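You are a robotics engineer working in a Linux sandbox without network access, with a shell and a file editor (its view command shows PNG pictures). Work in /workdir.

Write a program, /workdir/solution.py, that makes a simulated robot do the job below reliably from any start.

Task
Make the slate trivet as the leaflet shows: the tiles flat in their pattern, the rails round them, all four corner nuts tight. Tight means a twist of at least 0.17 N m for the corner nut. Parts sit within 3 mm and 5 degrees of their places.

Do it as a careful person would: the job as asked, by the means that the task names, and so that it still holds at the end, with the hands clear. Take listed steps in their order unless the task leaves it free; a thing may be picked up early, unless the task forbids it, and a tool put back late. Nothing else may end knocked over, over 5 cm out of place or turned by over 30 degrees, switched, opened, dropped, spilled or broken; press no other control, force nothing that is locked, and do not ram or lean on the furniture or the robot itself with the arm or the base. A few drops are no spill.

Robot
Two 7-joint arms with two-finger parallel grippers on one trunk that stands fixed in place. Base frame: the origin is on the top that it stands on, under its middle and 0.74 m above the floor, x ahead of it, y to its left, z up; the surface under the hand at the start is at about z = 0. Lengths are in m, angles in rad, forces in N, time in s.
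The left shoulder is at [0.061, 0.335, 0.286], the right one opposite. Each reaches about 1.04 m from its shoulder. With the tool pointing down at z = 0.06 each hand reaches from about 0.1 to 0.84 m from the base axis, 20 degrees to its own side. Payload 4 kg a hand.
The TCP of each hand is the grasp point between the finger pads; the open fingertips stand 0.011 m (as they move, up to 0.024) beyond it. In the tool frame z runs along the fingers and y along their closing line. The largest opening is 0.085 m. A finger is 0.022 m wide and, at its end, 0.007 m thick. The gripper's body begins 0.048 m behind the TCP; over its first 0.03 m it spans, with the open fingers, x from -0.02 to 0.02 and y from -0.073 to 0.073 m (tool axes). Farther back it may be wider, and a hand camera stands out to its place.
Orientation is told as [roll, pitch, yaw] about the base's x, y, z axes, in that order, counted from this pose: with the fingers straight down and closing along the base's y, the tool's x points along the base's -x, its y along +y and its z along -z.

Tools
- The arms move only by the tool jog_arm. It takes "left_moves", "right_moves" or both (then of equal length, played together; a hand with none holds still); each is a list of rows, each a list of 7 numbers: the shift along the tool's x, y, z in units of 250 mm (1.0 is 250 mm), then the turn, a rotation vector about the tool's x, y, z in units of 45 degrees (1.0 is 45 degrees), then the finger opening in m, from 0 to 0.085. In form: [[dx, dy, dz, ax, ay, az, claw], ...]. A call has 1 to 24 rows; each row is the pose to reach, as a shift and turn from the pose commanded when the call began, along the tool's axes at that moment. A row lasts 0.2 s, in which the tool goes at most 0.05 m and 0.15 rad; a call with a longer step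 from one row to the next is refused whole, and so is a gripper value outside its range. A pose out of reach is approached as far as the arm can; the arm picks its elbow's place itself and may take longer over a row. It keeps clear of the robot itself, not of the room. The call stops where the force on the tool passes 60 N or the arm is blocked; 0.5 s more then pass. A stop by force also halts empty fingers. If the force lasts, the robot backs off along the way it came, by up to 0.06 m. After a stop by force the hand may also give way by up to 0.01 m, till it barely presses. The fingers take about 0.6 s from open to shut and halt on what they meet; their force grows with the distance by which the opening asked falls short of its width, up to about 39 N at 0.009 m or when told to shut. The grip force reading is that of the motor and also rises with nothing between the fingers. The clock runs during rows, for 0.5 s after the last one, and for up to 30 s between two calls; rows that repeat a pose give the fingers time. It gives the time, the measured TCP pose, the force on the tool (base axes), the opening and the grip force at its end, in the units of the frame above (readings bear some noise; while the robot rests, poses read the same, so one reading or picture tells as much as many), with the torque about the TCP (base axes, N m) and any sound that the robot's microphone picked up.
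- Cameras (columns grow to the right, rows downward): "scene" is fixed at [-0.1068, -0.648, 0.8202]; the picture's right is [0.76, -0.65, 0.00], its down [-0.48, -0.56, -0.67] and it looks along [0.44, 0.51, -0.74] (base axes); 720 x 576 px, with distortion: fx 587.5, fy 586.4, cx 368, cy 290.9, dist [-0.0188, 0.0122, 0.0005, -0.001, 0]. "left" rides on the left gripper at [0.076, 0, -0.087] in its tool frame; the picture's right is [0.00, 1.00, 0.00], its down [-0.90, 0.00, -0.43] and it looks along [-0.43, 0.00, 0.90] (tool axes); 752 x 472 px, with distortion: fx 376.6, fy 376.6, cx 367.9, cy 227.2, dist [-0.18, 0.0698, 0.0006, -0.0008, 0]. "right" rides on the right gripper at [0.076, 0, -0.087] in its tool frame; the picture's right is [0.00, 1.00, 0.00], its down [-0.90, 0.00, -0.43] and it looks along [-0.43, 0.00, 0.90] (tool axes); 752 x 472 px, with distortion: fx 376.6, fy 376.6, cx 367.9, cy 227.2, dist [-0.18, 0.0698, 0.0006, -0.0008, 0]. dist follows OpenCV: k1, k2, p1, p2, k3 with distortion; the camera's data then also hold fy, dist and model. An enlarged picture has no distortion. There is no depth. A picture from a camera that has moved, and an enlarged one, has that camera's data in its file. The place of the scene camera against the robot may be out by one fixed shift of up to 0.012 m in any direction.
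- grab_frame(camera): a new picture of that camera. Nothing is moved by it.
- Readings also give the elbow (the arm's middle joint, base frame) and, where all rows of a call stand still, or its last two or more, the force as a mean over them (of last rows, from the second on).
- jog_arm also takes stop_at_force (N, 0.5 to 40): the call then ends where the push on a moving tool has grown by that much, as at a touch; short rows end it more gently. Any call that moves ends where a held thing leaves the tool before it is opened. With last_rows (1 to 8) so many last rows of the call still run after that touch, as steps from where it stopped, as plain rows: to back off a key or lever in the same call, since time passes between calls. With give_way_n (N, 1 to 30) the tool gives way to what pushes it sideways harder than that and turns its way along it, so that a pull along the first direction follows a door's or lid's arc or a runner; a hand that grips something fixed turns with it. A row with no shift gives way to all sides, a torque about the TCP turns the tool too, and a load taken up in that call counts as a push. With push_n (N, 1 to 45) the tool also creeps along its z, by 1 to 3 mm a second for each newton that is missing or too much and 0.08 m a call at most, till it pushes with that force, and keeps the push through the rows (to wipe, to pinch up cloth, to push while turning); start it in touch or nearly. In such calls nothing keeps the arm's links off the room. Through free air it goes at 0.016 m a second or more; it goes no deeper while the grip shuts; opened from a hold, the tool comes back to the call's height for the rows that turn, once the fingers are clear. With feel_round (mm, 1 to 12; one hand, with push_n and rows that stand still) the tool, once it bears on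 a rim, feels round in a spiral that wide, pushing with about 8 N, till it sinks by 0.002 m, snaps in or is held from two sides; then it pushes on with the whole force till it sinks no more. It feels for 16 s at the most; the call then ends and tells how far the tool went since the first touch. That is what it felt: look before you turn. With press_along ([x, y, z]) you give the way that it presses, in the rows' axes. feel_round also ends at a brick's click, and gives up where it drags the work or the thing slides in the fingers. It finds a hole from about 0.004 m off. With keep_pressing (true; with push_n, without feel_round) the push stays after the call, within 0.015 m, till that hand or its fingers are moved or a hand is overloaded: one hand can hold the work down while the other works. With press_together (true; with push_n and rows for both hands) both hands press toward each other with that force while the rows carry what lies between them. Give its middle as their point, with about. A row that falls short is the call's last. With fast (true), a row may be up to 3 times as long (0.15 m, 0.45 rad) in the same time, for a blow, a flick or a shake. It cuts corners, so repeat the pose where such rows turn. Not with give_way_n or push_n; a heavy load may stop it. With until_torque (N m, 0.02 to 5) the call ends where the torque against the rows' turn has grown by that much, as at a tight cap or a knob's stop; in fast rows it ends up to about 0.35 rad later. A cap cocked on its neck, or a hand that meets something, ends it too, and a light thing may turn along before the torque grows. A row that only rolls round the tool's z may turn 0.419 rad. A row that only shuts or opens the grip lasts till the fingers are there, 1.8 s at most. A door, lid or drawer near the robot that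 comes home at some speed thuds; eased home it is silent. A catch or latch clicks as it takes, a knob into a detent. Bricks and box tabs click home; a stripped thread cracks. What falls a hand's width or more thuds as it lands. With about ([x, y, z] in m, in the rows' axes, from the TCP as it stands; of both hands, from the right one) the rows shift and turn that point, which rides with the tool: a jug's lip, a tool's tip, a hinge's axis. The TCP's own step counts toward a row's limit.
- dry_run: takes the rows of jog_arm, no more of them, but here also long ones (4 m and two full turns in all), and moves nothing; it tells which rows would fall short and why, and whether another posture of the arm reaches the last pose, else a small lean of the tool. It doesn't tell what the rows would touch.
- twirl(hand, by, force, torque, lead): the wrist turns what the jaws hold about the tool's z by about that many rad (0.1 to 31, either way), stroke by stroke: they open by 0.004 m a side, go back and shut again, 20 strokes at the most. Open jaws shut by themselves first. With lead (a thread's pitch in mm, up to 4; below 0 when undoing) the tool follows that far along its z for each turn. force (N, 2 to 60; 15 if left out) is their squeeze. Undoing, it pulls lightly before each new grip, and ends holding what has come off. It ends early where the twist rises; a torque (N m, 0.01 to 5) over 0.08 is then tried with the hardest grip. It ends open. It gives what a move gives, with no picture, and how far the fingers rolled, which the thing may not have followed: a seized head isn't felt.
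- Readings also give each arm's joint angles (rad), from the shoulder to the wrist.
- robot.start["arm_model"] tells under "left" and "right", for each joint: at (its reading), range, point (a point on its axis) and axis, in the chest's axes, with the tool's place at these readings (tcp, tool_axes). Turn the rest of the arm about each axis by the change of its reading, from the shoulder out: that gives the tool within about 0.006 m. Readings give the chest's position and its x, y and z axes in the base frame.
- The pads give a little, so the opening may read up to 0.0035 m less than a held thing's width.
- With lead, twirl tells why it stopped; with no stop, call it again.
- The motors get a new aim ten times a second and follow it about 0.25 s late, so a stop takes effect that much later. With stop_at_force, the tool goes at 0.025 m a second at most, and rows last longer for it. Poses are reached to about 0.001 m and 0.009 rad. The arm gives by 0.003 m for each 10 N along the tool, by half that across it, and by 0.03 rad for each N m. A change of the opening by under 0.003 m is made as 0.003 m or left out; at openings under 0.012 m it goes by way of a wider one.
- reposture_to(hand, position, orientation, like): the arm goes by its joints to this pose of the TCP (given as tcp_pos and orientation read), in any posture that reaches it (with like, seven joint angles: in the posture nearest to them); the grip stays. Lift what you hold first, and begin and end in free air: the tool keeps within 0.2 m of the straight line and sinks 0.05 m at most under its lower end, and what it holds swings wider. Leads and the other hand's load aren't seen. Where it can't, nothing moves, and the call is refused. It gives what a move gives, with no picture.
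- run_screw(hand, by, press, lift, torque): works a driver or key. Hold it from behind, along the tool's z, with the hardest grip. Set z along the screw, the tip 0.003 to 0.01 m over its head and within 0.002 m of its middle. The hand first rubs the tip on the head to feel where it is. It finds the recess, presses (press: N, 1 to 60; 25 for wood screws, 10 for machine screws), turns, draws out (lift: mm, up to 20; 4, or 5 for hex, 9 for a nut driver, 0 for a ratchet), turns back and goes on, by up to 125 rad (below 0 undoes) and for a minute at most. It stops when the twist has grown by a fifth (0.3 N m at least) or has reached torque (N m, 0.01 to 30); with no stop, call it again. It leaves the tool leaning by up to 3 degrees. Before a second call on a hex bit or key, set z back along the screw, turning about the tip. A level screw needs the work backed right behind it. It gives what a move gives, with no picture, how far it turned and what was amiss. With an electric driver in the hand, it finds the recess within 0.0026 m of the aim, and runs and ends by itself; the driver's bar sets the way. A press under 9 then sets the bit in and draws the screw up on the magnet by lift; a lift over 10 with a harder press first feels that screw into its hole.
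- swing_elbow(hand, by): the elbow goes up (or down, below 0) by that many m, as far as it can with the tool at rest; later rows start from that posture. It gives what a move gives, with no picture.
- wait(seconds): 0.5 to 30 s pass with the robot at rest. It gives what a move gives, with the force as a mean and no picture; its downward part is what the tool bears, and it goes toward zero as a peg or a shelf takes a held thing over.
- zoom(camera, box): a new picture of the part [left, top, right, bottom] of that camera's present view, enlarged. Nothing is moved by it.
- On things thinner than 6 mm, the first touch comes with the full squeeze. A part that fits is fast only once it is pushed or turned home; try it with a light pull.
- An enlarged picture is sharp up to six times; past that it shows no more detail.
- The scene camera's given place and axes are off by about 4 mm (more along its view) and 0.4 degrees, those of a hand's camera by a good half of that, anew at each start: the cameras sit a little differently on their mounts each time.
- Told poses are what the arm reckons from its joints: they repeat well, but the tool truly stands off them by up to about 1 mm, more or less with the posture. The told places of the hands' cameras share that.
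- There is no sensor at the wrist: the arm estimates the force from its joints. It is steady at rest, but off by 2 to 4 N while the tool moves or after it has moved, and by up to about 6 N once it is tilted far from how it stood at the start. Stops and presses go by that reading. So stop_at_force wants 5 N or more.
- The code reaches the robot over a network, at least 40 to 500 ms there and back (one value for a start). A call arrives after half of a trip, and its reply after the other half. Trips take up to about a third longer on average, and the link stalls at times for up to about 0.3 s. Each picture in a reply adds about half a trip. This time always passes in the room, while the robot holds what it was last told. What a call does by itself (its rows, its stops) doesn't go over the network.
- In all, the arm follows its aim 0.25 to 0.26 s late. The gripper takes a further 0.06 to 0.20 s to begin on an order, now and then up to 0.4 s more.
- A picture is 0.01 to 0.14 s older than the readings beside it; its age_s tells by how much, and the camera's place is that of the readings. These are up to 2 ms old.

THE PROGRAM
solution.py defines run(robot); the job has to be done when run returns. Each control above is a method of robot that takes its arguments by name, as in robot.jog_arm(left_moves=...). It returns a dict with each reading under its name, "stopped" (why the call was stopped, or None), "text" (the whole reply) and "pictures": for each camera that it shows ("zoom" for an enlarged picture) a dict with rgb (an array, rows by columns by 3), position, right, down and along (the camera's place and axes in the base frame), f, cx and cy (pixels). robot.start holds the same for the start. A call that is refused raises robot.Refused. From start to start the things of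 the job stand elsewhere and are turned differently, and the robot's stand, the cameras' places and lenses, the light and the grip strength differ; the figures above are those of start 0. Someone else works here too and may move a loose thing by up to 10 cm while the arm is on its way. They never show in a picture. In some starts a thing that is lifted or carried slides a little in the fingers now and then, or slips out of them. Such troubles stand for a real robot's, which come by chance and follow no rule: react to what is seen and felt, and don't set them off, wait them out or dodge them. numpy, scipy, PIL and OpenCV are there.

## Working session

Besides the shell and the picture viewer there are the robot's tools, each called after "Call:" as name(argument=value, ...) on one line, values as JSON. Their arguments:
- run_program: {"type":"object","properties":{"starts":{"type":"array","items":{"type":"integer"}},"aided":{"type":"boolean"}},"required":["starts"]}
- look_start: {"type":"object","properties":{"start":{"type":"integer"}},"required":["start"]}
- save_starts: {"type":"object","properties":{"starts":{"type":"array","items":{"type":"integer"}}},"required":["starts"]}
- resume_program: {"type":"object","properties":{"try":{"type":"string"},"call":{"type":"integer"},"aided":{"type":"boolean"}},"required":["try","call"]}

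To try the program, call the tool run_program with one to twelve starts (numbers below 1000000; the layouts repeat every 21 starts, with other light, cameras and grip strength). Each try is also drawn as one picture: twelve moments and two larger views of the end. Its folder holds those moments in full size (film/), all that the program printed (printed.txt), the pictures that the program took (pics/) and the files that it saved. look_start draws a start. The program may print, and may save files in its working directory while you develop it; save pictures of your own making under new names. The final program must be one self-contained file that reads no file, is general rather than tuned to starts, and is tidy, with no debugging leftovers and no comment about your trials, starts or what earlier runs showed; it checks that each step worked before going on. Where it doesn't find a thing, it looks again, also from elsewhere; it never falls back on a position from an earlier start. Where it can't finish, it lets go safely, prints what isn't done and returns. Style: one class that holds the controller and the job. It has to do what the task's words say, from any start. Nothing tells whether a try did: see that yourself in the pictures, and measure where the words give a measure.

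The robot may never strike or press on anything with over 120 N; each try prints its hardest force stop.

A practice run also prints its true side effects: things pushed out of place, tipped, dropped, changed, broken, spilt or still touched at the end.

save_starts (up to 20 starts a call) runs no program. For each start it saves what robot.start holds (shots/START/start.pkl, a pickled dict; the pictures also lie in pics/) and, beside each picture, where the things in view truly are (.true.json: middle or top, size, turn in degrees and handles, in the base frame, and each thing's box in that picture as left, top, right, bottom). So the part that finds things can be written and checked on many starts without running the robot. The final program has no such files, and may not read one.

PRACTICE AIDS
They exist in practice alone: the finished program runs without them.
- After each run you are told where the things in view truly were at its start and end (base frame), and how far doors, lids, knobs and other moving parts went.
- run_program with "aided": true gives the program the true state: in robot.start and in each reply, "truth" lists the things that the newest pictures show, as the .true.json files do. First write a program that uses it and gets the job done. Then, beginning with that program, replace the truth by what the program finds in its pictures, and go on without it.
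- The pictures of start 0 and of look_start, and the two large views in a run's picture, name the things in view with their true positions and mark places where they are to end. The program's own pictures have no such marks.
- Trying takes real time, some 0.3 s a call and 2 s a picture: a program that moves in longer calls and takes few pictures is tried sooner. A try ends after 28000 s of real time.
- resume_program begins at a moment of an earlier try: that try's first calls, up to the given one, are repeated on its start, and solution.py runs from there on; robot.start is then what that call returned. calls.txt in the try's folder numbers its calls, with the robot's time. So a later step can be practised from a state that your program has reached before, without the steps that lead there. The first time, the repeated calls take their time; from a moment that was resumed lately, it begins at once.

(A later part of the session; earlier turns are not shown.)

```bash
cd /workdir && sed -n 398,403p solution.py; diff -r src_bak_040 src
```

```text
              (pose(0, BOARD_WIDTH / 2, RAIL_HEIGHT, np.pi / 2), BOARD_LENGTH, BOARD_HEIGHT + RAIL_HEIGHT),
              (pose(0, -FIELD_Y, RAIL_HEIGHT, np.pi / 2), 2 * FIELD_X, RAIL_HEIGHT)]
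    for ledge, length, height in ledges:
        places = np.array([pose(yaw=turn) @ ledge @ pose(y=y) for turn in (0, np.pi) for y in np.arange(-length, length, 0.012) / 2])
        for lean, spin in itertools.product(np.arange(0.3, 1.4, 0.13), np.arange(0, sort.period - 0.01, TURN / 32)):
            frame = screw([0, 0, 0, 0, lean, 0]) @ pose(yaw=spin)
diff -r src_bak_040/a_head.py src/a_head.py
93a94,97
> def slope(frame):
>     return np.arccos(min(1.0, frame[2, 2]))
> 
> 
95c99
<     return frame[2, 2] < np.cos(0.06)
---
>     return slope(frame) > 0.06
387a392,408
> 
> 
> def leaning_poses(name):
>     """Poses, in board axes, in which a tile leans on an end of the board or on either side of a long rail."""
>     sort, poses = KINDS[name], []
>     ledges = [(pose(BOARD_LENGTH / 2), BOARD_WIDTH, BOARD_HEIGHT),
>               (pose(0, BOARD_WIDTH / 2, RAIL_HEIGHT, np.pi / 2), BOARD_LENGTH, BOARD_HEIGHT + RAIL_HEIGHT),
>               (pose(0, -FIELD_Y, RAIL_HEIGHT, np.pi / 2), 2 * FIELD_X, RAIL_HEIGHT)]
>     for ledge, length, height in ledges:
>         places = np.array([pose(yaw=turn) @ ledge @ pose(y=y) for turn in (0, np.pi) for y in np.arange(-length, length, 0.012) / 2])
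>         for lean, spin in itertools.product(np.arange(0.3, 1.4, 0.13), np.arange(0, sort.period - 0.01, TURN / 32)):
>             frame = screw([0, 0, 0, 0, lean, 0]) @ pose(yaw=spin)
>             inmost, _, drop = carry(frame, sort.shape.body.corners).min(0) + height * UP
>             frame = pose(min(drop / np.tan(lean), -inmost), 0, -drop) @ frame
>             if frame[0, 3] > -0.005:
>                 poses.append(places @ frame)
>     return np.vstack(poses)
diff -r src_bak_040/c_find.py src/c_find.py
15a16
> BOARD_HUE = np.float32((0.5, 0.2))
35c36
< def chart(view, z, middle, radius, cell):
---
> def chart(view, z, middle, radius, cell, board=None):
37c38
<     steps = np.arange(-radius, radius, cell)
---
>     steps, eye = np.arange(-radius, radius, cell), view.frame[:3, 3]
39,40c40,41
<     pixels = project(view, points)
<     seen = in_sight(view, pixels) & (unit(view.frame[:3, 3] - points)[..., 2] > 0.3)
---
>     ground, pixels = (eye + (points - eye) * eye[2] / (eye[2] - z)).reshape(-1, 3), project(view, points)
>     seen = in_sight(view, pixels) & (unit(eye - points)[..., 2] > 0.3)
42a44
>     usual = hides(board, ground, eye).reshape(*seen.shape, 1) * BOARD_HUE if board else 0
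44c46
<     for cast in (0.2, 0.1):
---
>     for allowed in (0.2, 0.1):
47,48c49,51
<         bare = (seen & (np.abs(tones[..., 1]) < cast) & (lighting(tones) > light - 0.1)).astype(np.float32)
<         tones[..., 1:] -= cv2.blur(tones[..., 1:] * bare[..., None], size) / (cv2.blur(bare, size)[..., None] + 0.05)
---
>         cast = tones[..., 1:] - usual
>         bare = (seen & (np.abs(cast[..., 0]) < allowed) & (lighting(tones) > light - 0.1)).astype(np.float32)
>         tones[..., 1:] -= cv2.blur(cast * bare[..., None], size) / (cv2.blur(bare, size)[..., None] + 0.05)
50c53
<     return Item(points=points, tones=tones, seen=seen, cell=cell)
---
>     return Item(points=points, ground=ground, tones=tones, seen=seen, cell=cell)
110c113
<     """How much of a part's top has its hue, however bright it is; from close by, colours may look paler."""
---
>     """How much of a part's top has its hue, however bright it is; it may look paler from close by, or deeper if it slopes."""
114c117,118
<     return max(likeness(name, tones * (1, gain, gain)).mean() for gain in (1, 1.4)) if len(tones) else 0.0
---
>     gains = (0.75, 1, 1.4) if slope(frame) > 0.25 else (1, 1.4)
>     return max(likeness(name, tones * (1, gain, gain)).mean() for gain in gains) if len(tones) else 0.0
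163,167c167,169
< def stray_places(view, name, level, middle, radius, things):
<     """Where on a level the colour of a part shows, though other things (name and solid) should show there."""
<     sort, eye = KINDS[name], view.frame[:3, 3]
<     plan = chart(view, level + 0.8 * sort.shape.top, middle, radius, 0.002)
<     ground = eye + (plan.points - eye) * eye[2] / (eye[2] - plan.points[0, 0, 2])
---
> def stray_colour(view, name, z, middle, radius, things):
>     """A chart, and where on it the colour of a part shows though other things (name and solid) should show there."""
>     plan = chart(view, z, middle, radius, 0.002, dict(things).get("board"))
170c172
<         covered = hides(solid, ground.reshape(-1, 3), eye).reshape(expected.shape)
---
>         covered = hides(solid, plan.ground, view.frame[:3, 3]).reshape(expected.shape)
173c175,181
<     evidence = likeness(name, plan.tones) * (1 - expected) * plan.seen
---
>     return plan, likeness(name, plan.tones) * (1 - expected) * plan.seen
> 
> 
> def stray_places(view, name, level, middle, radius, things):
>     """The likeliest poses in which a part lies on a level."""
>     sort = KINDS[name]
>     plan, evidence = stray_colour(view, name, level + 0.8 * sort.shape.top, middle, radius, things)
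174a183,198
> 
> 
> def leaning_places(view, name, board, things):
>     """The likeliest poses in which a tile leans on the board or on a long rail."""
>     plan, evidence = stray_colour(view, name, BOARD_HEIGHT, board[:2, 3], 0.25, things)
>     frames, eye, rim_points = board @ leaning_poses(name), view.frame[:3, 3], np.vstack(corners_and_middles(KINDS[name].shape))
>     frames, scores = frames[(unit(eye - frames[:, :3, 3]) * frames[:, :3, 2]).sum(1) > 0.3], 0
>     for share, weight in ((0.45, 0.4), (0.85, 0.6), (1.25, -1)):
>         rays = (frames @ np.c_[share * rim_points, np.tile((TILE_HEIGHT, 1), (len(rim_points), 1))].T).swapaxes(1, 2)[..., :3] - eye
>         cells = (eye + rays * (BOARD_HEIGHT - eye[2]) / rays[..., 2:] - plan.points[0, 0]) / plan.cell
>         scores = scores + weight * ndimage.map_coordinates(evidence, (cells[..., 1], cells[..., 0]), order=1).mean(1)
>     places = []
>     for index in np.argsort(-scores)[:min(300, (scores > 0.25).sum())]:
>         if sum(np.linalg.norm((frames[index] - place)[:3, 3]) < 0.04 for place in places) < 6:
>             places.append(frames[index])
>     return places[:15]
diff -r src_bak_040/e_job.py src/e_job.py
394c394,395
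<         turns, least = (8, 0.48) if name == "tipped nut" else (1, 0.22 if sort.shape.plain else 0.32)
---
>         turns = 8 if name == "tipped nut" else 1
>         least = 0.48 if name == "tipped nut" or name in STANDING else 0.22 if sort.shape.plain else 0.32
400c401,404
<         for result in [self.match(view, part, guess, 0.002) for guess in guesses if guess[2, 2] > 0.87]:
---
>         guesses = [guess for guess in guesses if slope(guess) < 0.515]
>         if name in SIDES:
>             guesses += [self.match(view, part, place, 0.004).frame for place in leaning_places(view, name, self.board, things)]
>         for result in [self.match(view, part, guess, 0.002) for guess in guesses]:
959c963
<         if abs(height) > 0.004:
---
>         if not -0.004 < height < 0.004 + 0.018 * slope(part.frame):
974,982c978,983
<     def topple(self, part):
<         """Push a tile that stands on its side over with the fingertips, by choice toward where it has room."""
<         model, shifts = KINDS[part.name].shape, np.outer((0.05, -0.05), part.frame[:3, 0])
<         room = gaps([body(part.name, raised(part.frame, 0.002))], self.clutter(part) + self.furniture[:2], 0.8 * shifts)
<         way = np.argmax(room.clip(-0.01, 0.01) + self.dice.normal(size=2) * 0.002 * self.setbacks)
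<         level = raised(part.frame, self.dice.uniform(0.5, 0.6) * model.body.top - model.top)
<         arm, touch, _ = self.plan_touch(loose_part(part.name, level), shifts[way], [((-0.036, 0.036)[way], 0)])
<         self.travel(arm, raised(level @ touch, 0.04), DRAG_OPENING)
<         if self.lower(arm, (level @ touch)[2, 3]):
---
>     def knock_over(self, part, start, shifts):
>         """Bring the fingertips down to a point behind a tile, and push gently through these shifts from there."""
>         below = loose_part(part.name, pose(*start - KINDS[part.name].shape.top * UP))
>         arm, touch, _ = self.plan_touch(below, shifts[-1], [(0, 0)])
>         self.travel(arm, raised(below.frame @ touch, 0.04), DRAG_OPENING)
>         if self.lower(arm, (below.frame @ touch)[2, 3]):
984c985,986
<         path = self.line(arm.aim, pose(*shifts[way]) @ arm.aim, 0.005)
---
>         corners = [arm.aim] + [pose(*shift) @ arm.aim for shift in shifts]
>         path = [tool for first, last in zip(corners, corners[1:]) for tool in self.line(first, last, 0.005)]
990a993,1015
>     def topple(self, part):
>         """Push a tile that stands on its side over, by choice toward where it has room."""
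>         ways = np.outer((1, -1), part.frame[:3, 0])
>         room = gaps([body(part.name, raised(part.frame, 0.002))], self.clutter(part) + self.furniture[:2], 0.04 * ways)
>         way = ways[np.argmax(room.clip(-0.01, 0.01) + self.dice.normal(size=2) * 0.002 * self.setbacks)]
>         height = self.dice.uniform(0.5, 0.6) * KINDS[part.name].shape.body.top
>         self.knock_over(part, part.frame[:3, 3] - 0.036 * way + height * UP, [0.05 * way])
> 
>     def leans_on_board(self, part):
>         return (part.name in SIDES and slope(part.frame) > 0.25 and not self.on_board(part)
>                 and gaps([body(part.name, part.frame)], [placed(FRAMED_BOARD, self.board)])[0] < 0.005)
> 
>     def sweep_off(self, part):
>         """Push a tile that leans on the board off it from behind, and stroke it down flat."""
>         facing = np.arctan2(part.frame[1, 2], part.frame[0, 2])
>         lane = pose(*part.frame[:2, 3], 0, facing - wrap(facing - heading(self.board), np.pi / 2))
>         lane = lane @ pose(body(part.name, inverse(lane) @ part.frame).corners[:, 0].min() - 0.026, self.dice.normal() * 0.005)
>         length, outward = carry(inverse(lane) @ self.board, BOARD.body.corners)[:, 0].max() + 0.022, lane[:3, 0]
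>         swept = placed(prism(rectangle(-0.018, length, -0.018, 0.018), -1, 1), lane)
>         level = 0.0025 + max(solid.corners[:, 2].max() for _, solid in self.things(part) if gaps([swept], [solid])[0] < 0)
>         self.knock_over(part, lane[:3, 3] + level * UP,
>                         [length * outward, (length + 0.035) * outward + (TILE_HEIGHT + 0.001 - level) * UP])
> 
1198c1223,1225
<         return self.look_closely(part) and self.drag(part, self.better_place(part, seats))
---
>         if not self.look_closely(part):
>             return None
>         return self.sweep_off(part) if self.leans_on_board(part) else self.drag(part, self.better_place(part, seats))
```

```bash
cd /workdir && sed -n 266,620p src/e_job.py
```

```text
        """A picture of an arm's camera, or of the scene camera, with what the robot itself hides marked."""
        view = make_view(picture)
        view.told, view.trust = view.frame, 1.0 if arm else 0.15
        block_balls(view, np.vstack([self.balls(other) for other in self.arms if other is not arm]))
        if arm:
            view.frame = camera_and_tool(arm, view.told)[0]
            block_fingers(view, self.tool(arm), min(WIDE_OPEN, self.read(arm, "opening")))
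        view.tint = table_tint(view)
        if arm:
            arm.tint = view.tint if arm.tint is None else arm.tint
            view.usual_light, view.tint[1:] = arm.tint[0], arm.tint[1:]
        return view

    def snap(self, arm):
        """Take a picture with a hand's camera, and sharpen the readings of that hand's pose by the camera's."""
        picture = self.call("grab_frame", camera=arm.hand)["pictures"][arm.hand]
        told = make_camera(picture).frame
        compare_camera(arm, self.tool(arm), told)
        self.readings.update(zip((f"{arm.hand}_tcp_pos", f"{arm.hand}_orientation"), told_pose(camera_and_tool(arm, told)[1])))
        return picture

    def look(self, arm):
        return self.view_of(self.snap(arm), arm)

    def masked(self, view):
        """A view without the robot's stand and the leaflet, whose drawings look like parts."""
        view = Item(**{**vars(view), "blocked": view.blocked.copy()})
        block_balls(view, self.stand)
        block_out(view, placed(LEAFLET, self.leaflet).corners, 2)
        return view

    def laid_parts(self):
        return [seat for seat in self.seats if seat.laid is not None]

    def assembly(self):
        """The board with all that has been laid on it, as one model."""
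        model = joined([(BOARD, np.eye(4))] + [(KINDS[seat.name].shape, seat.laid) for seat in self.laid_parts()])
        model.solids += STUDS
        return model

    def things(self, but=None):
        """The name and solid of everything on the table but one loose part."""
        return ([("board", placed(BOARD.body, self.board))]
                + [(seat.name, body(seat.name, self.board @ seat.laid)) for seat in self.laid_parts()]
                + [(part.name, body(part.name, part.frame)) for part in self.loose if part is not but])

    def clutter(self, but=None):
        return [solid for _, solid in self.things(but)] + [placed(stud, self.board) for stud in STUDS]

    def free_seats(self, name):
        return [seat for seat in self.seats if seat.name == family(name) and seat.laid is None]

    def on_board(self, part):
        return outside(prism(BOARD.outline, -1, 1), carry(inverse(self.board), part.frame[:3, 3])) < 0

    def in_work_area(self, view, part):
        """Whether a part is on the table, between the robot's stand and the wall."""
        place = part.frame[:3, 3]
        return (place[0] > CELLS[0, 0] and outside(placed(WALL, self.wall), place) > 0
                and (outside(placed(BOARD.body, self.board), place) < 0.15 or table_round(view, part.frame)))

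    def wanted(self, name):
        """How many parts of a kind must be lying about."""
        return len(self.free_seats(name)) - sum(family(arm.load.name) == family(name) for arm in self.arms if arm.load)

    def known(self, name):
        return [part for part in self.loose if family(part.name) == family(name)]

    def forget(self, *parts):
        self.loose = [other for other in self.loose if not any(other is part for part in parts)]

    def dismiss(self, part):
        """A part can't be felt where it seemed to lie: it has to be looked for elsewhere."""
        self.forget(part)
        self.lost = part
        self.phantoms.append(part.frame[:3, 3])

    def locate_board(self, view, blockers=(), guesses=None):
        """Measure the board anew; what lies on it goes along."""
        model, snug, results = self.assembly(), (0.0015, 0.0015, 0.001, 0.003, 0.003, 0.008), []
        blockers = [*blockers, placed(LEAFLET, self.leaflet)]
        for guess in guesses or [levelled(self.board, BOARD_HEIGHT)]:
            results.append(fit(view, model, guess, snug, blockers))
            if results[-1].share < 0.6:
                rough = fit(view, model, guess, (0.008, 0.008, 0, 0, 0, 0.05), blockers)
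                results.append(fit(view, model, rough.frame, snug, blockers))
        best = max(results, key=lambda result: result.share * (result.seen > 30))
        self.board_in_doubt = best.share < 0.55 or best.seen <= 30
        if self.board_in_doubt:
            raise RuntimeError("the board isn't where it was")
        for part in filter(self.on_board, self.loose):
            part.frame = best.frame @ inverse(self.board) @ part.frame
        self.board = best.frame

    def match(self, view, part, guess, reach):
        """Fit a part near a guess; the merit is 0 if it isn't there."""
        sort, loose = KINDS[part.name], float(askew(guess))
        lever = np.abs(sort.shape.outline).max() if sort.period else np.inf
        slack = (reach * (2 if part.name.endswith("rail") else 1), reach, 0.0015 * loose, 0.05 * loose,
                 0.002 / lever * loose, 0.6 * reach / lever)
        result = fit(view, sort.shape, guess, slack, self.clutter(part))
        hue = hue_fit(view, part.name, result.frame)
        least = np.interp(hue, (0.4, 0.8), (0.93, 0.55) if sort.shape.plain else (0.8, 0.62))
        result.merit = result.support * (0.4 + 0.6 * hue) * (1 - 15 * reach) * (result.whole > 0.2 and result.share > least)
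        return result

    def rests(self, part, frame):
        """The ways in which a part may have come to rest at about this place."""
        solids = [solid for _, solid in self.things(part)]
        narrow, wide = (resting(part.name, frame, solids, margin) for margin in (-0.003, 0.002))
        return [narrow] if np.allclose(narrow, wide, atol=0.002) else [narrow, wide]

    def spot(self, view, part, guesses=()):
        """Measure a part where it is thought to lie; tells whether it is there."""
        guesses = [rest for guess in (part.frame, *guesses) for rest in [guess] + (self.rests(part, guess) if askew(guess) else [])]
        best = max((self.match(view, part, guess, reach) for guess in guesses for reach in (0.0015, 0.005)),
                   key=lambda result: result.merit)
        if best.merit:
            part.frame, part.distance = best.frame, np.linalg.norm(best.frame[:3, 3] - view.frame[:3, 3])
        return best.merit > 0

    def strays(self, view, name, middle, radius):
        """Where a picture may show a part that lies on others or has fallen over: each time its merit, and the part."""
        part, sort, things = loose_part(name, None), KINDS[name], self.things()
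        alike = [other for other in self.loose if KINDS[family(other.name)] is KINDS[family(name)]]
        guesses = [self.board @ raised(seat.frame, rise) for seat in self.free_seats(name) for rise in (0, sort.release)
                   if not sort.shape.plain and name == seat.name]
        # Its patch of colour tells little of how a nut on its rim is turned.
        turns = 8 if name == "tipped nut" else 1
        least = 0.48 if name == "tipped nut" or name in STANDING else 0.22 if sort.shape.plain else 0.32
        for level in (0.004, BOARD_HEIGHT + 0.002, BOARD_HEIGHT + 0.014):
            for place, turn in itertools.product(stray_places(view, name, level, middle, radius, things), range(turns)):
                for rest in self.rests(part, place @ pose(yaw=turn * TURN / turns)):
                    if abs(rest[2, 3] - level) < 0.012:
                        guesses += self.rests(part, self.match(view, part, rest, 0.006).frame)
        guesses = [guess for guess in guesses if slope(guess) < 0.515]
        if name in SIDES:
            guesses += [self.match(view, part, place, 0.004).frame for place in leaning_places(view, name, self.board, things)]
        for result in [self.match(view, part, guess, 0.002) for guess in guesses]:
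            merit = result.merit * result.whole * (0.75 if askew(result.frame) else 1)
            touching = gaps([body(name, result.frame)], [solid for _, solid in things])[0] < 0.01
            fallen_over = (name not in PART_NAMES and result.share > 0.8
                           and colour_fit(view, name, result.frame)[2] > (0.6 if name in STANDING else 0.7))
            if (merit > least and (touching or fallen_over) and self.in_work_area(view, result)
                    and not any(apart(result, other) < 0.02 for other in alike)
                    and not any(np.linalg.norm(result.frame[:3, 3] - place) < 0.004 for place in self.phantoms)):
                yield merit, loose_part(name, result.frame)

    def find_stray(self, view, name, middle, radius):
        """Look closely at the likeliest place of a part that doesn't lie as parts do at the start, and note it if it is there."""
        view = self.masked(view)
        found = [pair for lie in KINDS if family(lie) == family(name) for pair in self.strays(view, lie, middle, radius)]
        if not found:
            return
        part = max(found, key=lambda pair: pair[0])[1]
        self.loose.append(part)
        try:
            self.look_closely(part)
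        except RuntimeError:
            if self.lost is not part:
                raise
            self.lost = None
            self.phantoms.append(part.frame[:3, 3])

    def notice(self, view, middle, radius):
        """Note the parts that a picture shows lying on the table round a point."""
        view = self.masked(view)
        block_out(view, carry(self.board, prism(BOARD.outline, -0.012, 0).corners))
        found = find_parts(view, [name for name in PART_NAMES if self.wanted(name)], middle, radius)
        found = [part for part in found if not self.on_board(part) and self.in_work_area(view, part)]
        for part in found:
            part.distance = np.linalg.norm(part.frame[:3, 3] - view.frame[:3, 3])
            same = next((old for old in self.known(part.name) if apart(old, part) < 0.015), None)
            if same is None:
                # A stretch of a long rail looks like a short one.
                if any(overlap(old, part) and self.match(view, old, old.frame, 0.0015).merit
                       for old in self.known("long rail") if part.name != old.name):
                    continue
                self.forget(*[old for old in self.loose if overlap(old, part)])
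                unseen = [old for old in self.known(part.name) if all(apart(old, new) > 0.015 for new in found)]
                if unseen and len(self.known(part.name)) >= self.wanted(part.name):
                    self.forget(min(unseen, key=lambda old: apart(old, part)))
                self.loose.append(part)
            elif part.distance < same.distance or apart(same, part) > 0.003:
                same.frame, same.distance = nearest_turn(part.name, part.frame, same.frame), part.distance
                self.table_points.append(part.frame[:2, 3])

    def lookouts(self, height):
        """Poses from which a hand can survey the table, each with the cells that it would see."""
        stances = [(reach, roll, 0) for reach in (0.3, 0.43, 0.56, 0.68) for roll in (-2.3, -1.2, 0, 1.2, 2.3)] + [(0.66, 0, 0.5)]
        bearings = np.arange(-1.6, 1.7, 0.32) + self.dice.uniform(-0.16, 0.16)
        stations = np.array([(bearing, reach, height, roll, lean, 0) for bearing in bearings for reach, roll, lean in stances])
        out = []
        for arm in self.arms:
            tools = tools_at(arm, stations)
            for tool, cost in zip(tools, self.effort(arm, tools, WIDE_OPEN)):
                if np.isfinite(cost) and np.linalg.norm(tool[:2, 3] - self.board[:2, 3]) < 0.6:
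                    seen = self.shows(Item(**{**vars(arm.camera), "frame": tool @ arm.camera.frame}))
                    out.append(Item(arm=arm, tool=tool, cost=cost, seen=seen))
        return out

    def shows(self, view):
        eye = view.frame[:3, 3]
        return (in_sight(view, project(view, CELLS), 25) & (unit(eye - CELLS)[:, 2] > 0.6)
                & ~hides(placed(LEAFLET, self.leaflet), CELLS, eye))

    def odds_round(self, frame, spread):
        """How likely a part is in each cell of the table, if it lies about this far from a place."""
        odds = np.exp(-(np.linalg.norm(CELLS[:, :2] - frame[:2, 3], axis=1) / spread) ** 4) + 0.003
        return odds * (outside(placed(WALL, self.wall), CELLS) > 0.01)

    def survey(self, names, odds, most_views, height=SURVEY_HEIGHT):
        """Look over the table till all parts of these kinds are known; the odds go down where it has been searched."""
        lookouts = self.lookouts(height)
        for _ in range(min(most_views, len(lookouts))):
            if all(len(self.known(name)) >= self.wanted(name) for name in names):
                return
            gains = [odds @ out.seen / (10 + out.cost + self.approach_cost(out.arm, out.tool)) for out in lookouts]
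            best = lookouts.pop(int(np.argmax(gains * self.dice.uniform(0.9, 1, len(gains)))))
            odds[best.seen] *= 0.6
            self.travel(best.arm, best.tool, WIDE_OPEN)
            view = self.look(best.arm)
            middle = view.frame[:2, 3] + 0.12 * view.frame[:2, 2]
            odds[self.shows(self.masked(view))] *= 0.4
            self.notice(view, middle, 1.7 * height)
            if len(names) == 1 and len(self.known(names[0])) < self.wanted(names[0]):
                self.find_stray(view, names[0], middle, height)

    # ------------------------------------------------------------ getting to know the place

    def find_room(self):
        """Find the board, the leaflet and the wall."""
        pictures = self.robot.start["pictures"]
        views = [self.view_of(pictures[arm.hand], arm) for arm in self.arms] + [self.view_of(pictures["scene"])]
        for attempt in range(4):
            for view in views:
                block_balls(view, self.stand)
            self.board = find_board(views)
            self.leaflet = None if self.board is None else find_leaflet(views, self.board)
            if self.leaflet is not None:
                break
            if attempt == 3:
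                raise RuntimeError("the board and its leaflet can't be found")
            for arm in self.arms:
                self.move(arm, raised(self.tool(arm), 0.02) @ pose(yaw=0.7 * np.sign(self.station(arm)[ROLL])))
                views.append(self.look(arm))
        for view in views:
            block_out(view, placed(LEAFLET, self.leaflet).corners, 4)
        self.wall = find_wall(views, self.leaflet)
        if self.wall is None:
            self.wall = self.leaflet @ pose(y=STAND_DEPTH)
        self.furniture = furniture(self.leaflet, self.wall, self.shoulders)
        self.table_points += list(carry(self.board, BOARD.body.corners)[:, :2])

    def calibrate(self, arm):
        """Find how a hand's camera truly sits, from the lines on the board seen from several sides."""
        tools = np.array([[pose(*self.board[:2, 3], z, yaw) @ pose(x=0.15 * z) @ TOOL_DOWN for z in (0.1, 0.17)]
                          for yaw in np.arange(0, TURN, TURN / 24)])
        costs, rolls = self.effort(arm, tools, WIDE_OPEN).max(1), stations_of(arm, tools[:, 0])[:, ROLL]
        order = [k for k in np.argsort(-rolls * np.sign(self.station(arm)[ROLL])) if costs[k] < costs.min() + 3]
        if not order:
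            raise RuntimeError(f"the {arm.hand} hand can't get over the board")
        seen = []
        for count, k in enumerate(np.linspace(0, len(order) - 1, 4).round().astype(int)):
            self.travel(arm, tools[order[k], 1 - count % 2], WIDE_OPEN)
            view = self.look(arm)
            result = fit(view, BOARD, levelled(self.board, BOARD_HEIGHT), (0.005, 0.005, 0.003, 0.01, 0.01, 0.02))
            self.board_in_doubt = result.share < 0.5
            if self.board_in_doubt:
                raise RuntimeError("the board isn't where it was")
            result.good &= result.edges[:, 13] == LINE
            seen.append((view, result))
        spread, start = np.r_[np.repeat([0.003, 0.004], 3), 0.01, 0.01, 0.05], levelled(self.board, BOARD_HEIGHT)

        def misfit(change):
            for view, _ in seen:
                view.frame = camera_and_tool(arm, view.told)[0] @ screw(change[:6])
            board = start @ pose(change[6], change[7], 0, change[8])
            return np.concatenate([misses(view, result, board) for view, result in seen] + [change / spread])

        solution = least_squares(misfit, np.zeros(9), x_scale=spread, loss="soft_l1")
        if np.percentile(np.abs(misfit(solution.x)), 90) > 1.0:
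            raise RuntimeError(f"the views of the {arm.hand} camera disagree")
        arm.mount, self.board = screw(solution.x[:6]), start @ pose(*solution.x[6:8], 0, solution.x[8])
        for view, _ in seen:
            self.notice(view, self.board[:2, 3], 0.3)
        return [view for view, _ in seen]

    def overlook(self, height):
        """Take a hand to where its camera sees all of the board."""
        arm = next((arm for arm in self.arms if arm.load), None)
        tools = np.array([pose(*self.board[:2, 3], height, heading(self.board) + yaw) @ pose(x=0.02) @ TOOL_DOWN
                          for yaw in np.add.outer((-np.pi / 2, np.pi / 2), np.linspace(-3, 3, 7) * height).ravel()])
        arm, index = self.easiest([arm] if arm else self.arms, tools[None], WIDE_OPEN, 3)
        self.travel(arm, tools[index], None if arm.load else WIDE_OPEN)
        return arm

    def find_board_again(self):
        """Look for the board round where it was, from well above."""
        arm = self.overlook(0.24)
        view = self.look(arm)
        plan = chart(view, BOARD_HEIGHT, self.board[:2, 3], 0.32, 0.004)
        evidence = np.where(plan.seen, 1 - likeness("table", plan.tones), 0.5)
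        guesses = [raised(guess, BOARD_HEIGHT) for guess in best_places(plan, evidence, BOARD, np.pi, 0.014, 0.25)[:3]]
        guesses = [nearest_turn("long rail", guess, self.board) for guess in guesses] + [levelled(self.board, BOARD_HEIGHT)]
        self.locate_board(view, self.load_solids(arm), guesses)

    # ------------------------------------------------------------ planning

    def easiest(self, arms, tools, opening, whim=0.0):
        """The arm, and the index along the stack's second axis, for which all tool poses along its first are easiest.

        After setbacks the choice is less strict, so that what has failed isn't just repeated.
        """
        whim += min(15, 2 * self.setbacks)
        costs = np.array([self.effort(arm, tools, opening).max(0) + self.approach_cost(arm, tools[0]) for arm in arms])
        if not np.isfinite(costs.min()):
            raise RuntimeError("no hand can get there")
        k, index = np.unravel_index((costs + whim * self.dice.random(costs.shape)).argmin(), costs.shape)
        return arms[k], index

    def handling(self, arm, name, frames, ways):
        """The effort of holding a part at each of these poses in each way and turn, and the tool's poses."""
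        tools = np.array(frames)[:, None, None] @ ways
        return self.effort(arm, np.stack([tools, drawn_back(tools, LOOK_HEIGHT)]), KINDS[name].width + 0.016).max(0), tools

    def finger_room(self, part, grip):
        """How far each finger can stand off a part on the way down to it; 0 if they don't fit."""
        others, tool, width = self.clutter(part) + [TABLE], part.frame @ grip, KINDS[part.name].width
        return next((room for room in (0.008, 0.005, 0.003) if gaps(
            finger_solids(tool, width + 2 * room) + finger_solids(tool, width), others)[0] > 0.0018), 0)

    def landing(self, seat, grip):
        """Where, in board axes, to set a part down for a seat; None if there is no room.

        A tile lands where the fingers have room, and from where it can be slid to its seat.
        """
        if not seat.name.endswith("tile"):
            return seat.frame
        others = [placed(solid, inverse(self.board)) for solid in self.clutter()]
        tile = body(seat.name, raised(seat.frame, 0.002))
        solids, best = [tile] + finger_solids(seat.frame @ grip, KINDS[seat.name].width + 0.007), np.zeros(3)
        for reach, step in ((0.052, 0.002), (0.002, 0.0002)):
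            shifts = best + level_grid(reach, step)
            shifts = shifts[outside(prism(BOARD.outline, -1, 1), seat.frame[:3, 3] + shifts) < -0.018]
            room = gaps(solids, others, shifts)
            shifts, room = shifts[room > -0.0008], room[room > -0.0008]
            free = free_ways(tile, others, shifts) if len(shifts) else []
            if not np.any(free):
                return None
            choice = np.argmax(np.minimum(room, 0.0025) - 0.015 * np.linalg.norm(shifts, axis=1) - ~free)
            best = shifts[choice]
        return pose(*best) @ seat.frame if room[choice] > 0.0003 else None

    def free_places(self, name, turns=8, off_board=0.0):
```

```bash
cd /workdir && sed -n 620,1030p src/e_job.py
```

```text
    def free_places(self, name, turns=8, off_board=0.0):
        """Poses in which a part can be put on the table, at least this far from the board."""
        points = self.dice.uniform((0.1, -0.7, 0), (0.8, 0.7, 0), (500, 3))
        points = points[(Delaunay(self.table_points).find_simplex(points[:, :2]) >= 0)
                        & (outside(placed(BOARD.body, self.board), points) > off_board)]
        others, frames = self.clutter() + self.furniture[:2], []
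        for yaw in self.dice.uniform(0, TURN, turns):
            free = points[gaps([body(name, pose(yaw=yaw))], others, points) > 0.03]
            frames += [pose(*point, yaw) for point in self.dice.permutation(free)[:10]]
        frames = [frame for frame in frames if self.clearance(load_balls(name, inverse(frame))) > 0.03]
        if not frames:
            raise RuntimeError("there is no free place on the table")
        return np.array(frames)

    def turning_sites(self, arm):
        """Places on the table where a hand can lean far enough both ways to turn a nut over, the easiest first."""
        sites = self.free_places("nut", 40, 0.15)
        tools = sites @ np.array([[pose(z=0.025) @ tilted(TURNING_TILT - turn)] for turn in np.linspace(0, np.pi / 2, 4)])
        costs = self.effort(arm, tools, NUT_WIDTH + 0.01).max(0) + self.approach_cost(arm, tools[2])
        return list(sites[np.argsort(costs)[:np.isfinite(costs).sum()]])

    def targets(self, arm, name, seats):
        """Where an arm would take a part: to these seats, or, if it is a nut that has fallen over, to a site for turning it."""
        return [self.board @ seat.frame for seat in seats] if name in PART_NAMES else self.turning_sites(arm)[:1]

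    def spots(self, name, seats):
        """Free places on the table, each with the effort of taking a part on from there."""
        frames, ways = self.free_places(name), ways_to_hold(name, KINDS[name].tilt)
        onward = np.full(len(frames), np.inf)
        for arm in self.arms:
            if targets := self.targets(arm, name, seats):
                taking = self.handling(arm, name, frames, ways)[0].min(2)
                giving = self.handling(arm, name, targets, ways)[0].min((0, 2))
                onward = np.minimum(onward, (taking + giving).min(1))
        return frames, onward

    def plan_pick(self, parts, seats, by_way_of_table=False):
        """The arm, part and grip with which a part gets most easily to a seat, or to a free place; None if none does."""
        name, options = parts[0].name, []
        ways = ways_to_hold(name, max(TILTS) if by_way_of_table else KINDS[name].tilt)
        if any(askew(part.frame) or (name.endswith("rail") and self.on_board(part)) for part in parts):
            ways = raised(ways, 0.003)
        spots, onward = self.spots(name, seats) if by_way_of_table else ([], [0])
        for arm in self.arms:
            targets = spots if by_way_of_table else self.targets(arm, name, seats)
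            taking, starts = self.handling(arm, name, [part.frame for part in parts], ways)
            if len(targets) and np.isfinite(taking).any():
                giving, ends = self.handling(arm, name, targets, ways)
                between = way_length(stations_of(arm, starts)[:, None, :, :, None], stations_of(arm, ends)[:, :, None])
                costs = ((taking + self.approach_cost(arm, starts))[:, None, :, :, None] + between
                         + (giving + np.reshape(onward, (-1, 1, 1)))[:, :, None])
                options += [(costs[index], arm, index) for index in zip(*np.nonzero(np.isfinite(costs)))]
        rooms, landings, plans = {}, {}, []
        for cost, arm, (part, target, way, first, second) in sorted(options, key=lambda option: option[0]):
            if plans and cost > min(plan.cost for plan in plans):
                break
            if (part, way, first) not in rooms:
                rooms[part, way, first] = self.finger_room(parts[part], ways[way, first])
            if rooms[part, way, first] and (target, way, second) not in landings:
                landings[target, way, second] = by_way_of_table or self.landing(seats[target], ways[way, second]) is not None
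            if rooms[part, way, first] and landings[target, way, second]:
                plans.append(Item(cost=cost + 800 * (0.008 - rooms[part, way, first]), arm=arm, part=parts[part],
                                  grip=ways[way, first], relay=by_way_of_table))
        return min(plans, key=lambda plan: plan.cost, default=None)

    def better_place(self, part, seats):
        """The shift that makes a part easier to take: away from what crowds it, and into easy reach."""
        shifts, others, name = level_grid(0.12, 0.008), self.clutter(part) + self.furniture[:2], part.name
        shifts = shifts[free_ways(body(name, raised(part.frame, 0.002)), others, shifts) & (np.abs(shifts).max(1) > 0.01)]
        places = part.frame[:3, 3] + shifts
        if self.on_board(part):
            usable = outside(prism(BOARD.outline, -1, 1), carry(inverse(self.board), places)) < -0.018
        else:
            usable = Delaunay([*self.table_points, *circle(*part.frame[:2, 3], 0.03, 6)]).find_simplex(places[:, :2]) >= 0
        if not usable.any():
            raise RuntimeError(f"the {name} is hemmed in")
        chosen = self.dice.permutation(np.flatnonzero(usable))[:80]
        shifts, places, ways = shifts[chosen], places[chosen], ways_to_hold(name, 0.5)
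        crowding = np.mean([(0.008 - gaps(finger_solids(part.frame @ grip, KINDS[name].width), others, shifts)).clip(0)
                            for grip in ways_to_hold(name, 0).reshape(-1, 4, 4)], 0)
        awkward = np.min([self.handling(arm, name, [pose(*shift) @ part.frame for shift in shifts], ways)[0]
                          for arm in self.arms], (0, 2, 3))
        spots, onward = self.spots(name, seats)
        remote = cdist(places, spots[onward <= onward.min() + 5, :3, 3]).min(1)
        cost = 10 * crowding + np.where(awkward < 25, 0.004 * awkward, 0.1 + remote) + 0.1 * np.linalg.norm(shifts, axis=1)
        for shift in shifts[np.argsort(cost)[:20]]:
            with suppress(RuntimeError):
                self.plan_touch(part, shift)
                return shift
        raise RuntimeError(f"the {name} can be neither taken nor slid")

    def plan_touch(self, part, shift, touches=None):
        """The arm, its pose for dragging a part by the top, and its pose for looking at the part, both in part axes."""
        sort, yaws = KINDS[part.name], heading(self.tool(self.active)) + np.arange(0, TURN, TURN / 24)
        points = np.array([[pose(*carry(part.frame, (x, y, sort.shape.top)), yaw)]
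                           for x, y in touches or sort.touches for yaw in yaws])
        for cramped in (False, True):
            tilts = (0, 0.12, -0.12, 0.3, -0.3, 0.5, -0.5, 0.7, -0.7, 0.85, 1.0, 1.15) if cramped else (0, 0.3, -0.4, 0.6)
            tips = np.array([tilted(tilt) @ pose(FINGER_HALF * np.sign(tilt), 0, -tip_length(DRAG_OPENING)) for tilt in tilts])
            tools = (points @ tips).reshape(-1, 4, 4)
            lookouts = drawn_back(tools, LOOK_HEIGHT) if cramped else (points @ pose(0.035, 0, 0.04) @ tips).reshape(-1, 4, 4)
            options = np.array([tools, lookouts, pose(*shift / 2) @ tools, pose(*shift) @ tools, pose(*shift) @ lookouts])
            with suppress(RuntimeError):
                arm, index = self.easiest(self.arms, options, DRAG_OPENING)
                return arm, *(inverse(part.frame) @ options[:2, index])
        raise RuntimeError(f"no hand can touch the {part.name}")

    # ------------------------------------------------------------ handling parts

    def find_near(self, arm, part, guesses=()):
        """Look at a loose part from close by, and at what lies round it; tells whether it is where it was."""
        view, before = self.look(arm), part.frame
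        if self.on_board(part):
            self.locate_board(view, [body(part.name, part.frame)])
            guesses = [part.frame @ inverse(before) @ guess for guess in guesses]
        else:
            self.notice(view, before[:2, 3], 0.12)
        if not any(part is other for other in self.loose):
            return False
        if not self.spot(view, part, guesses):
            self.forget(part)
            self.lost = part
            raise RuntimeError(f"the {part.name} isn't where it was")
        return np.abs(shortfall(part.frame, before) / np.repeat([0.012, 0.15], 3)).max() < 1

    def pick(self, plan):
        arm, part, width = plan.arm, plan.part, KINDS[plan.part.name].width
        part.reaches += 1
        self.travel(arm, part.frame @ drawn_back(plan.grip, LOOK_HEIGHT), width + 0.03)
        room = self.find_near(arm, part) and self.finger_room(part, plan.grip)
        if room:
            self.grasp(arm, part, plan.grip, room, 0.022)
            arm.load.relay = plan.relay

    def grasp(self, arm, part, grip, room, hover):
        """Come down on a part from this high, each finger standing this far off it, and take hold of it."""
        width, goal = KINDS[part.name].width, part.frame @ grip
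        arm.claw = opening = min(WIDE_OPEN, width + 2 * room)
        self.clear_path(arm, self.line(arm.aim, goal))
        self.settle(arm, part.frame @ raised(grip, hover), room / 4, [(0, width / 2, 0), (0, -width / 2, 0)])
        if self.lower(arm, goal[2, 3], line=part.frame[:3, 2]) and self.tool(arm)[2, 3] > goal[2, 3] + 0.003:
            raise RuntimeError(f"the fingers met something on the way down to the {part.name}")
        grip = grip @ pose(*(inverse(goal) @ self.tool(arm))[:3, 3] * (1, 0, 1))
        self.set_claw(arm, 0)
        if not -0.004 < self.read(arm, "opening") - width < 0.0025:
            if self.read(arm, "opening") < width / 3:
                self.dismiss(part)
            self.set_claw(arm, opening)
            raise RuntimeError(f"the fingers did not close on the {part.name} as they should")
        arm.load = Item(name=part.name, grip=grip, relay=False, tries=0)
        self.table_points.append(part.frame[:2, 3])
        self.forget(part)

    def load_solids(self, arm):
        return [body(arm.load.name, self.tool(arm) @ inverse(arm.load.grip))] if arm.load else []

    def match_load(self, arm, view, name):
        """Fit a kind of part to what a hand holds, which may have slid; the result's pose is that of the tool."""
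        tool, model, spin = self.tool(arm), joined([(KINDS[name].shape, inverse(arm.load.grip))]), float(KINDS[name].period > 0)
        snug = (0.0015, 0.0006, 0.001, 0.002, 0.006, 0.005 * spin)
        results = [fit(view, model, tool, snug)]
        # A rail matches along its sides wherever it has slid to.
        if results[0].share < 0.88 or name.endswith("rail"):
            for reach, slid in [(0.006, 0), (0.012, 0)] + [(0.003, 0.006 * k) for k in range(-4, 5)]:
                rough = fit(view, model, tool @ pose(x=slid), (reach, 0.0007, 0.7 * reach, 0.004, 15 * reach, 0.01 * spin))
                results.append(fit(view, model, rough.frame, snug))
        for result in results:
            result.name, result.slid = name, np.linalg.norm((result.frame - tool)[:3, 3])
        return max(results, key=lambda result: (result.support - 0.35) * result.seen - 100 * result.slid)

    def check_load(self, arm, view):
        """Measure how a held part sits in the fingers, and whether a nut is the right way up."""
        load = arm.load
        results = [self.match_load(arm, view, name) for name in (FLAT_LIES if load.name in FLAT_LIES else [load.name])]
        best = max(results, key=lambda result: result.support - 20 * result.slid)
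        if best.share < 0.6:
            raise RuntimeError(f"it can't be seen how the {load.name} sits in the fingers")
        load.name, load.grip = best.name, load.grip @ inverse(best.frame) @ self.tool(arm)

    def let_go(self, arm, frame):
        self.loose.append(loose_part(arm.load.name, frame))
        arm.load = None
        self.set_claw(arm, self.read(arm, "opening") + 0.007)
        return self.loose[-1]

    def release(self, arm, frame, guesses=()):
        """Let go of a part, lift the hand and look where the part has come to lie."""
        part = self.let_go(arm, frame)
        self.lift(arm, LOOK_HEIGHT)
        self.find_near(arm, part, guesses)

    def deliver(self, arm, due):
        """Take a held part to a seat if it is due and that can be done, or else to a free place on the table."""
        load, seats = arm.load, self.free_seats(arm.load.name)
        load.tries += 1
        ways = like_turns(load.name)[None] @ load.grip
        due = due and load.tries <= 4
        if due and load.name not in PART_NAMES:
            if sites := self.turning_sites(arm):
                return self.turn_upright(arm, sites[0])
        elif due and not load.relay:
            costs, tools = self.handling(arm, load.name, [self.board @ seat.frame for seat in seats], ways)
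            costs = (costs + self.approach_cost(arm, tools))[:, 0]
            for index in np.argsort(costs, axis=None)[:np.isfinite(costs).sum()]:
                seat, turn = np.unravel_index(index, costs.shape)
                target = self.landing(seats[seat], ways[0, turn])
                if target is not None:
                    load.grip = ways[0, turn]
                    return self.lay(arm, seats[seat], target)
        frames, onward = self.spots(load.name, seats)
        costs, tools = self.handling(arm, load.name, frames, ways)
        costs = (costs + self.approach_cost(arm, tools))[:, 0] + np.minimum(onward, 100)[:, None]
        if not np.isfinite(costs.min()):
            raise RuntimeError(f"there is no place to put the {load.name} down")
        spot, turn = np.unravel_index(costs.argmin(), costs.shape)
        load.grip = ways[0, turn]
        self.take_to_table(arm, frames[spot])
        return self.release(arm, frames[spot])

    def take_to_table(self, arm, frame):
        self.travel(arm, raised(frame @ arm.load.grip, LOOK_HEIGHT))
        view = self.look(arm)
        if arm.load.name == "upturned nut":
            with suppress(RuntimeError):
                self.check_load(arm, view)
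        self.notice(view, frame[:2, 3], 0.15)
        if gaps([body(arm.load.name, frame)], self.clutter())[0] < 0.02:
            raise RuntimeError("the place on the table isn't free")
        self.set_down(arm, frame)

    def set_down(self, arm, frame):
        goal = frame @ arm.load.grip
        self.move(arm, raised(goal, 0.03))
        if not self.lower(arm, goal[2, 3] - 0.009, 7):
            raise RuntimeError("the table isn't felt where it should be")

    def turn_upright(self, arm, site):
        """Set a nut upright by quarter turns; for each the fingers, leaning far over, take it anew from the table."""
        arm.load.grip = pose(yaw=-heading(arm.load.grip @ TOOL_DOWN)) @ arm.load.grip
        self.take_to_table(arm, site)
        while arm.load.name != "nut":
            part = self.let_go(arm, levelled(self.tool(arm) @ inverse(arm.load.grip), 0))
            turned, before, after = quarter_turn(part.name)
            self.lift(arm, 0.006)
            self.grasp(arm, part, before, 0.004, 0.006)
            arm.load.name, arm.load.grip = turned, after @ inverse(before) @ arm.load.grip
            self.lift(arm, 0.03)
            self.set_down(arm, part.frame)
        self.release(arm, levelled(self.tool(arm) @ inverse(arm.load.grip), 0))

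    def lay(self, arm, seat, target):
        """Set a held part down on the board."""
        load, sort, tile = arm.load, KINDS[seat.name], seat.name.endswith("tile")
        if seat.name == "short rail" and seat.failures > 1:
            seat.failures = 0
            for other in self.laid_at_end(seat, "black tile", "grey tile"):
                self.reopen(other)
            raise RuntimeError("the end tiles may be in the short rail's way")
        self.travel(arm, raised(self.board @ target, TRAVEL_HEIGHT + 0.002 - BOARD_HEIGHT - target[2, 3]) @ load.grip)
        view = self.look(arm)
        self.check_load(arm, view)
        if load.name != seat.name:
            raise RuntimeError("the nut in the fingers is upside down")
        self.locate_board(view, self.load_solids(arm))
        target = self.landing(seat, load.grip)
        if target is None:
            raise RuntimeError(f"there is no room to set the {seat.name} down")
        dither = self.dice.normal(size=3) * (0.0005, 0.0005, 0.003) * (load.tries > 1)
        goal = self.board @ target @ pose(dither[0], dither[1], 0, dither[2]) @ load.grip
        clear = (RAIL_HEIGHT if tile else STUD_HEIGHT) + 0.005 - target[2, 3]
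        points = load_balls(seat.name, load.grip)[:, :3]
        self.settle(arm, raised(goal, clear), 0.0005 if sort.period else 0.00035, points if sort.period else [points.mean(0)])
        self.lower(arm, goal[2, 3] + sort.release - 0.002 * (seat.name == "nut"), 8 if sort.period else 6)
        if not tile and self.tool(arm)[2, 3] - goal[2, 3] - sort.release > 0.003:
            self.jog(arm, [[0, 0, 0, 0, 0, 0, arm.claw]] * 2, push_n=8, feel_round=2)
        short = self.tool(arm)[2, 3] - goal[2, 3] - sort.release
        if short > 0.003:
            self.move(arm, raised(goal, clear))
            seat.failures, self.inspected = seat.failures + 1, False
            raise RuntimeError(f"the {seat.name} stopped {1000 * short:.0f} mm above its place")
        self.release(arm, self.board @ target, [] if tile else [raised(self.board @ target, sort.release)])

    def laid_at_end(self, seat, *names):
        """The laid parts of these kinds at the same end of the board as a seat."""
        return [other for other in self.laid_parts() if other.name in names and other.frame[0, 3] * seat.frame[0, 3] > 0]

    def reopen(self, seat):
        """Count a laid part as loose again."""
        self.loose.append(loose_part(seat.name, self.board @ seat.laid))
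        seat.laid, seat.done = None, False
        return self.loose[-1]

    def look_closely(self, part):
        try:
            arm, _, lookout = self.plan_touch(part, np.zeros(3))
        except RuntimeError:
            self.dismiss(part)
            raise
        self.travel(arm, part.frame @ lookout, DRAG_OPENING)
        return self.find_near(arm, part)

    def shove(self, arm, path, goal):
        """Go along a level path against a light load, and make up for what the arm yields."""
        self.play(arm, path)
        for _ in range(2):
            missing = shortfall(self.tool(arm), goal)[:2]
            if np.hypot(*missing) > 0.0006:
                self.move(arm, pose(*missing) @ arm.aim)

    def feel_top(self, arm, touch, force):
        """Come down on a part with the fingertips: how much higher its top is than that pose expects."""
        self.travel(arm, raised(touch, 0.01), DRAG_OPENING)
        return self.tool(arm)[2, 3] - touch[2, 3] if self.lower(arm, touch[2, 3] - 0.008 - force / 3000, force) else -np.inf

    def rub(self, arm, depth, shifts):
        """Press the fingertips on what they touch, move them by each of these shifts in turn, and lift them."""
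        path = [pose(*shift) @ raised(arm.aim, -depth) for shift in np.repeat([np.zeros(3), *shifts], 2, 0)]
        self.play(arm, path + [raised(path[-1], depth + 0.01)])

    def press_home(self, part, seat):
        """Feel whether a rail has gone all the way down its studs; if not, press on its middle and rock it."""
        home = levelled(part.frame, BOARD_HEIGHT)
        arm, touch, lookout = self.plan_touch(loose_part(part.name, home), np.zeros(3), [(0, 0)])
        along, outward = 0.0025 * home[:3, 0], 0.002 * unit(self.board[:3, :3] @ seat.frame[:3, 3])
        height = self.feel_top(arm, home @ touch, 12)
        for depth in (0.006, 0.009, 0.012, 0.012):
            if height > 0.0015:
                self.rub(arm, depth, [along, -along, outward])
                height = self.feel_top(arm, home @ touch, 12)
        if part.name == "long rail":
            # The short rails need the room that the play on the studs gives.
            self.rub(arm, 0.003, [outward])
        stuck = height > 0.0015
        part.frame, part.pressed = self.board @ levelled(inverse(self.board) @ part.frame, height if stuck else 0), True
        seat.failures += stuck
        self.play(arm, [raised(arm.aim, 0.02)] + self.line(raised(arm.aim, 0.02), part.frame @ lookout))
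        self.find_near(arm, part)

    def drag(self, part, shift):
        """Slide a part by pressing the fingertips on its top."""
        arm, touch, lookout = self.plan_touch(part, shift)
        part.slides += 1
        height = self.feel_top(arm, part.frame @ touch, 6)
        if not -0.004 < height < 0.004 + 0.018 * slope(part.frame):
            self.lift(arm, 0.04)
            if height < 0:
                self.dismiss(part)
            self.find_near(arm, part)
            raise RuntimeError(f"the top of the {part.name} isn't felt where it should be")
        start = raised(arm.aim, -PRESS_DEPTH)
        path = [start] + self.line(start, pose(*shift) @ start, 0.008)
        self.clear_path(arm, path)
        self.shove(arm, path, pose(*shift) @ self.tool(arm))
        before, part.frame = part.frame, pose(*shift) @ part.frame
        above = raised(arm.aim, 0.025)
        self.play(arm, [above] + self.line(above, part.frame @ lookout))
        self.find_near(arm, part, [pose(*share * shift) @ before for share in (0.75, 0.5, 0.25, 0)])

    def knock_over(self, part, start, shifts):
        """Bring the fingertips down to a point behind a tile, and push gently through these shifts from there."""
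        below = loose_part(part.name, pose(*start - KINDS[part.name].shape.top * UP))
        arm, touch, _ = self.plan_touch(below, shifts[-1], [(0, 0)])
        self.travel(arm, raised(below.frame @ touch, 0.04), DRAG_OPENING)
        if self.lower(arm, (below.frame @ touch)[2, 3]):
            self.lift(arm, 0.004)
        corners = [arm.aim] + [pose(*shift) @ arm.aim for shift in shifts]
        path = [tool for first, last in zip(corners, corners[1:]) for tool in self.line(first, last, 0.005)]
        self.clear_path(arm, path)
        self.forget(part)
        self.lost, self.setbacks = part, self.setbacks + 1
        self.play(arm, path, stop_at_force=8)
        self.lift(arm, 0.05)

    def topple(self, part):
        """Push a tile that stands on its side over, by choice toward where it has room."""
        ways = np.outer((1, -1), part.frame[:3, 0])
        room = gaps([body(part.name, raised(part.frame, 0.002))], self.clutter(part) + self.furniture[:2], 0.04 * ways)
        way = ways[np.argmax(room.clip(-0.01, 0.01) + self.dice.normal(size=2) * 0.002 * self.setbacks)]
        height = self.dice.uniform(0.5, 0.6) * KINDS[part.name].shape.body.top
        self.knock_over(part, part.frame[:3, 3] - 0.036 * way + height * UP, [0.05 * way])

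    def leans_on_board(self, part):
        return (part.name in SIDES and slope(part.frame) > 0.25 and not self.on_board(part)
                and gaps([body(part.name, part.frame)], [placed(FRAMED_BOARD, self.board)])[0] < 0.005)

    def sweep_off(self, part):
        """Push a tile that leans on the board off it from behind, and stroke it down flat."""
        facing = np.arctan2(part.frame[1, 2], part.frame[0, 2])
        lane = pose(*part.frame[:2, 3], 0, facing - wrap(facing - heading(self.board), np.pi / 2))
        lane = lane @ pose(body(part.name, inverse(lane) @ part.frame).corners[:, 0].min() - 0.026, self.dice.normal() * 0.005)
        length, outward = carry(inverse(lane) @ self.board, BOARD.body.corners)[:, 0].max() + 0.022, lane[:3, 0]
        swept = placed(prism(rectangle(-0.018, length, -0.018, 0.018), -1, 1), lane)
        level = 0.0025 + max(solid.corners[:, 2].max() for _, solid in self.things(part) if gaps([swept], [solid])[0] < 0)
        self.knock_over(part, lane[:3, 3] + level * UP,
                        [length * outward, (length + 0.035) * outward + (TILE_HEIGHT + 0.001 - level) * UP])

    def push_home(self, part, seat):
        """Push an end tile in by its outer side, with both fingers, so that it comes to lie square."""
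        outward = self.board @ pose(yaw=np.pi * (seat.frame[0, 3] < 0))
        corners = carry(inverse(outward) @ part.frame, END.body.corners)
        x, y = np.abs(seat.frame[0, 3]), seat.frame[1, 3] * np.sign(seat.frame[0, 3])
        first = pose(corners[:, 0].max() + FINGER_HALF + 0.004, corners[:, 1].mean(), 0.004)
        last = pose(x + END_HALF_X + FINGER_HALF - 0.0003 * min(part.slides + 1, 4), y + 0.0007 * (y > 0), 0.004)
        tips = TOOL_DOWN @ pose(z=-tip_length(PUSH_OPENING))
        options = np.array([[outward @ place @ tips for place in (first @ turn, last @ turn, pose(x, y, 0.06) @ turn @ pose(0.035))]
                            for turn in (pose(), pose(yaw=np.pi))]).swapaxes(0, 1)
        arm, index = self.easiest(self.arms, options, PUSH_OPENING)
        start, goal, lookout = options[:, index]
        part.slides += 1
        self.travel(arm, raised(start, RAIL_HEIGHT + 0.002), PUSH_OPENING)
        if self.lower(arm, start[2, 3]) and self.tool(arm)[2, 3] > start[2, 3] + 0.003:
```

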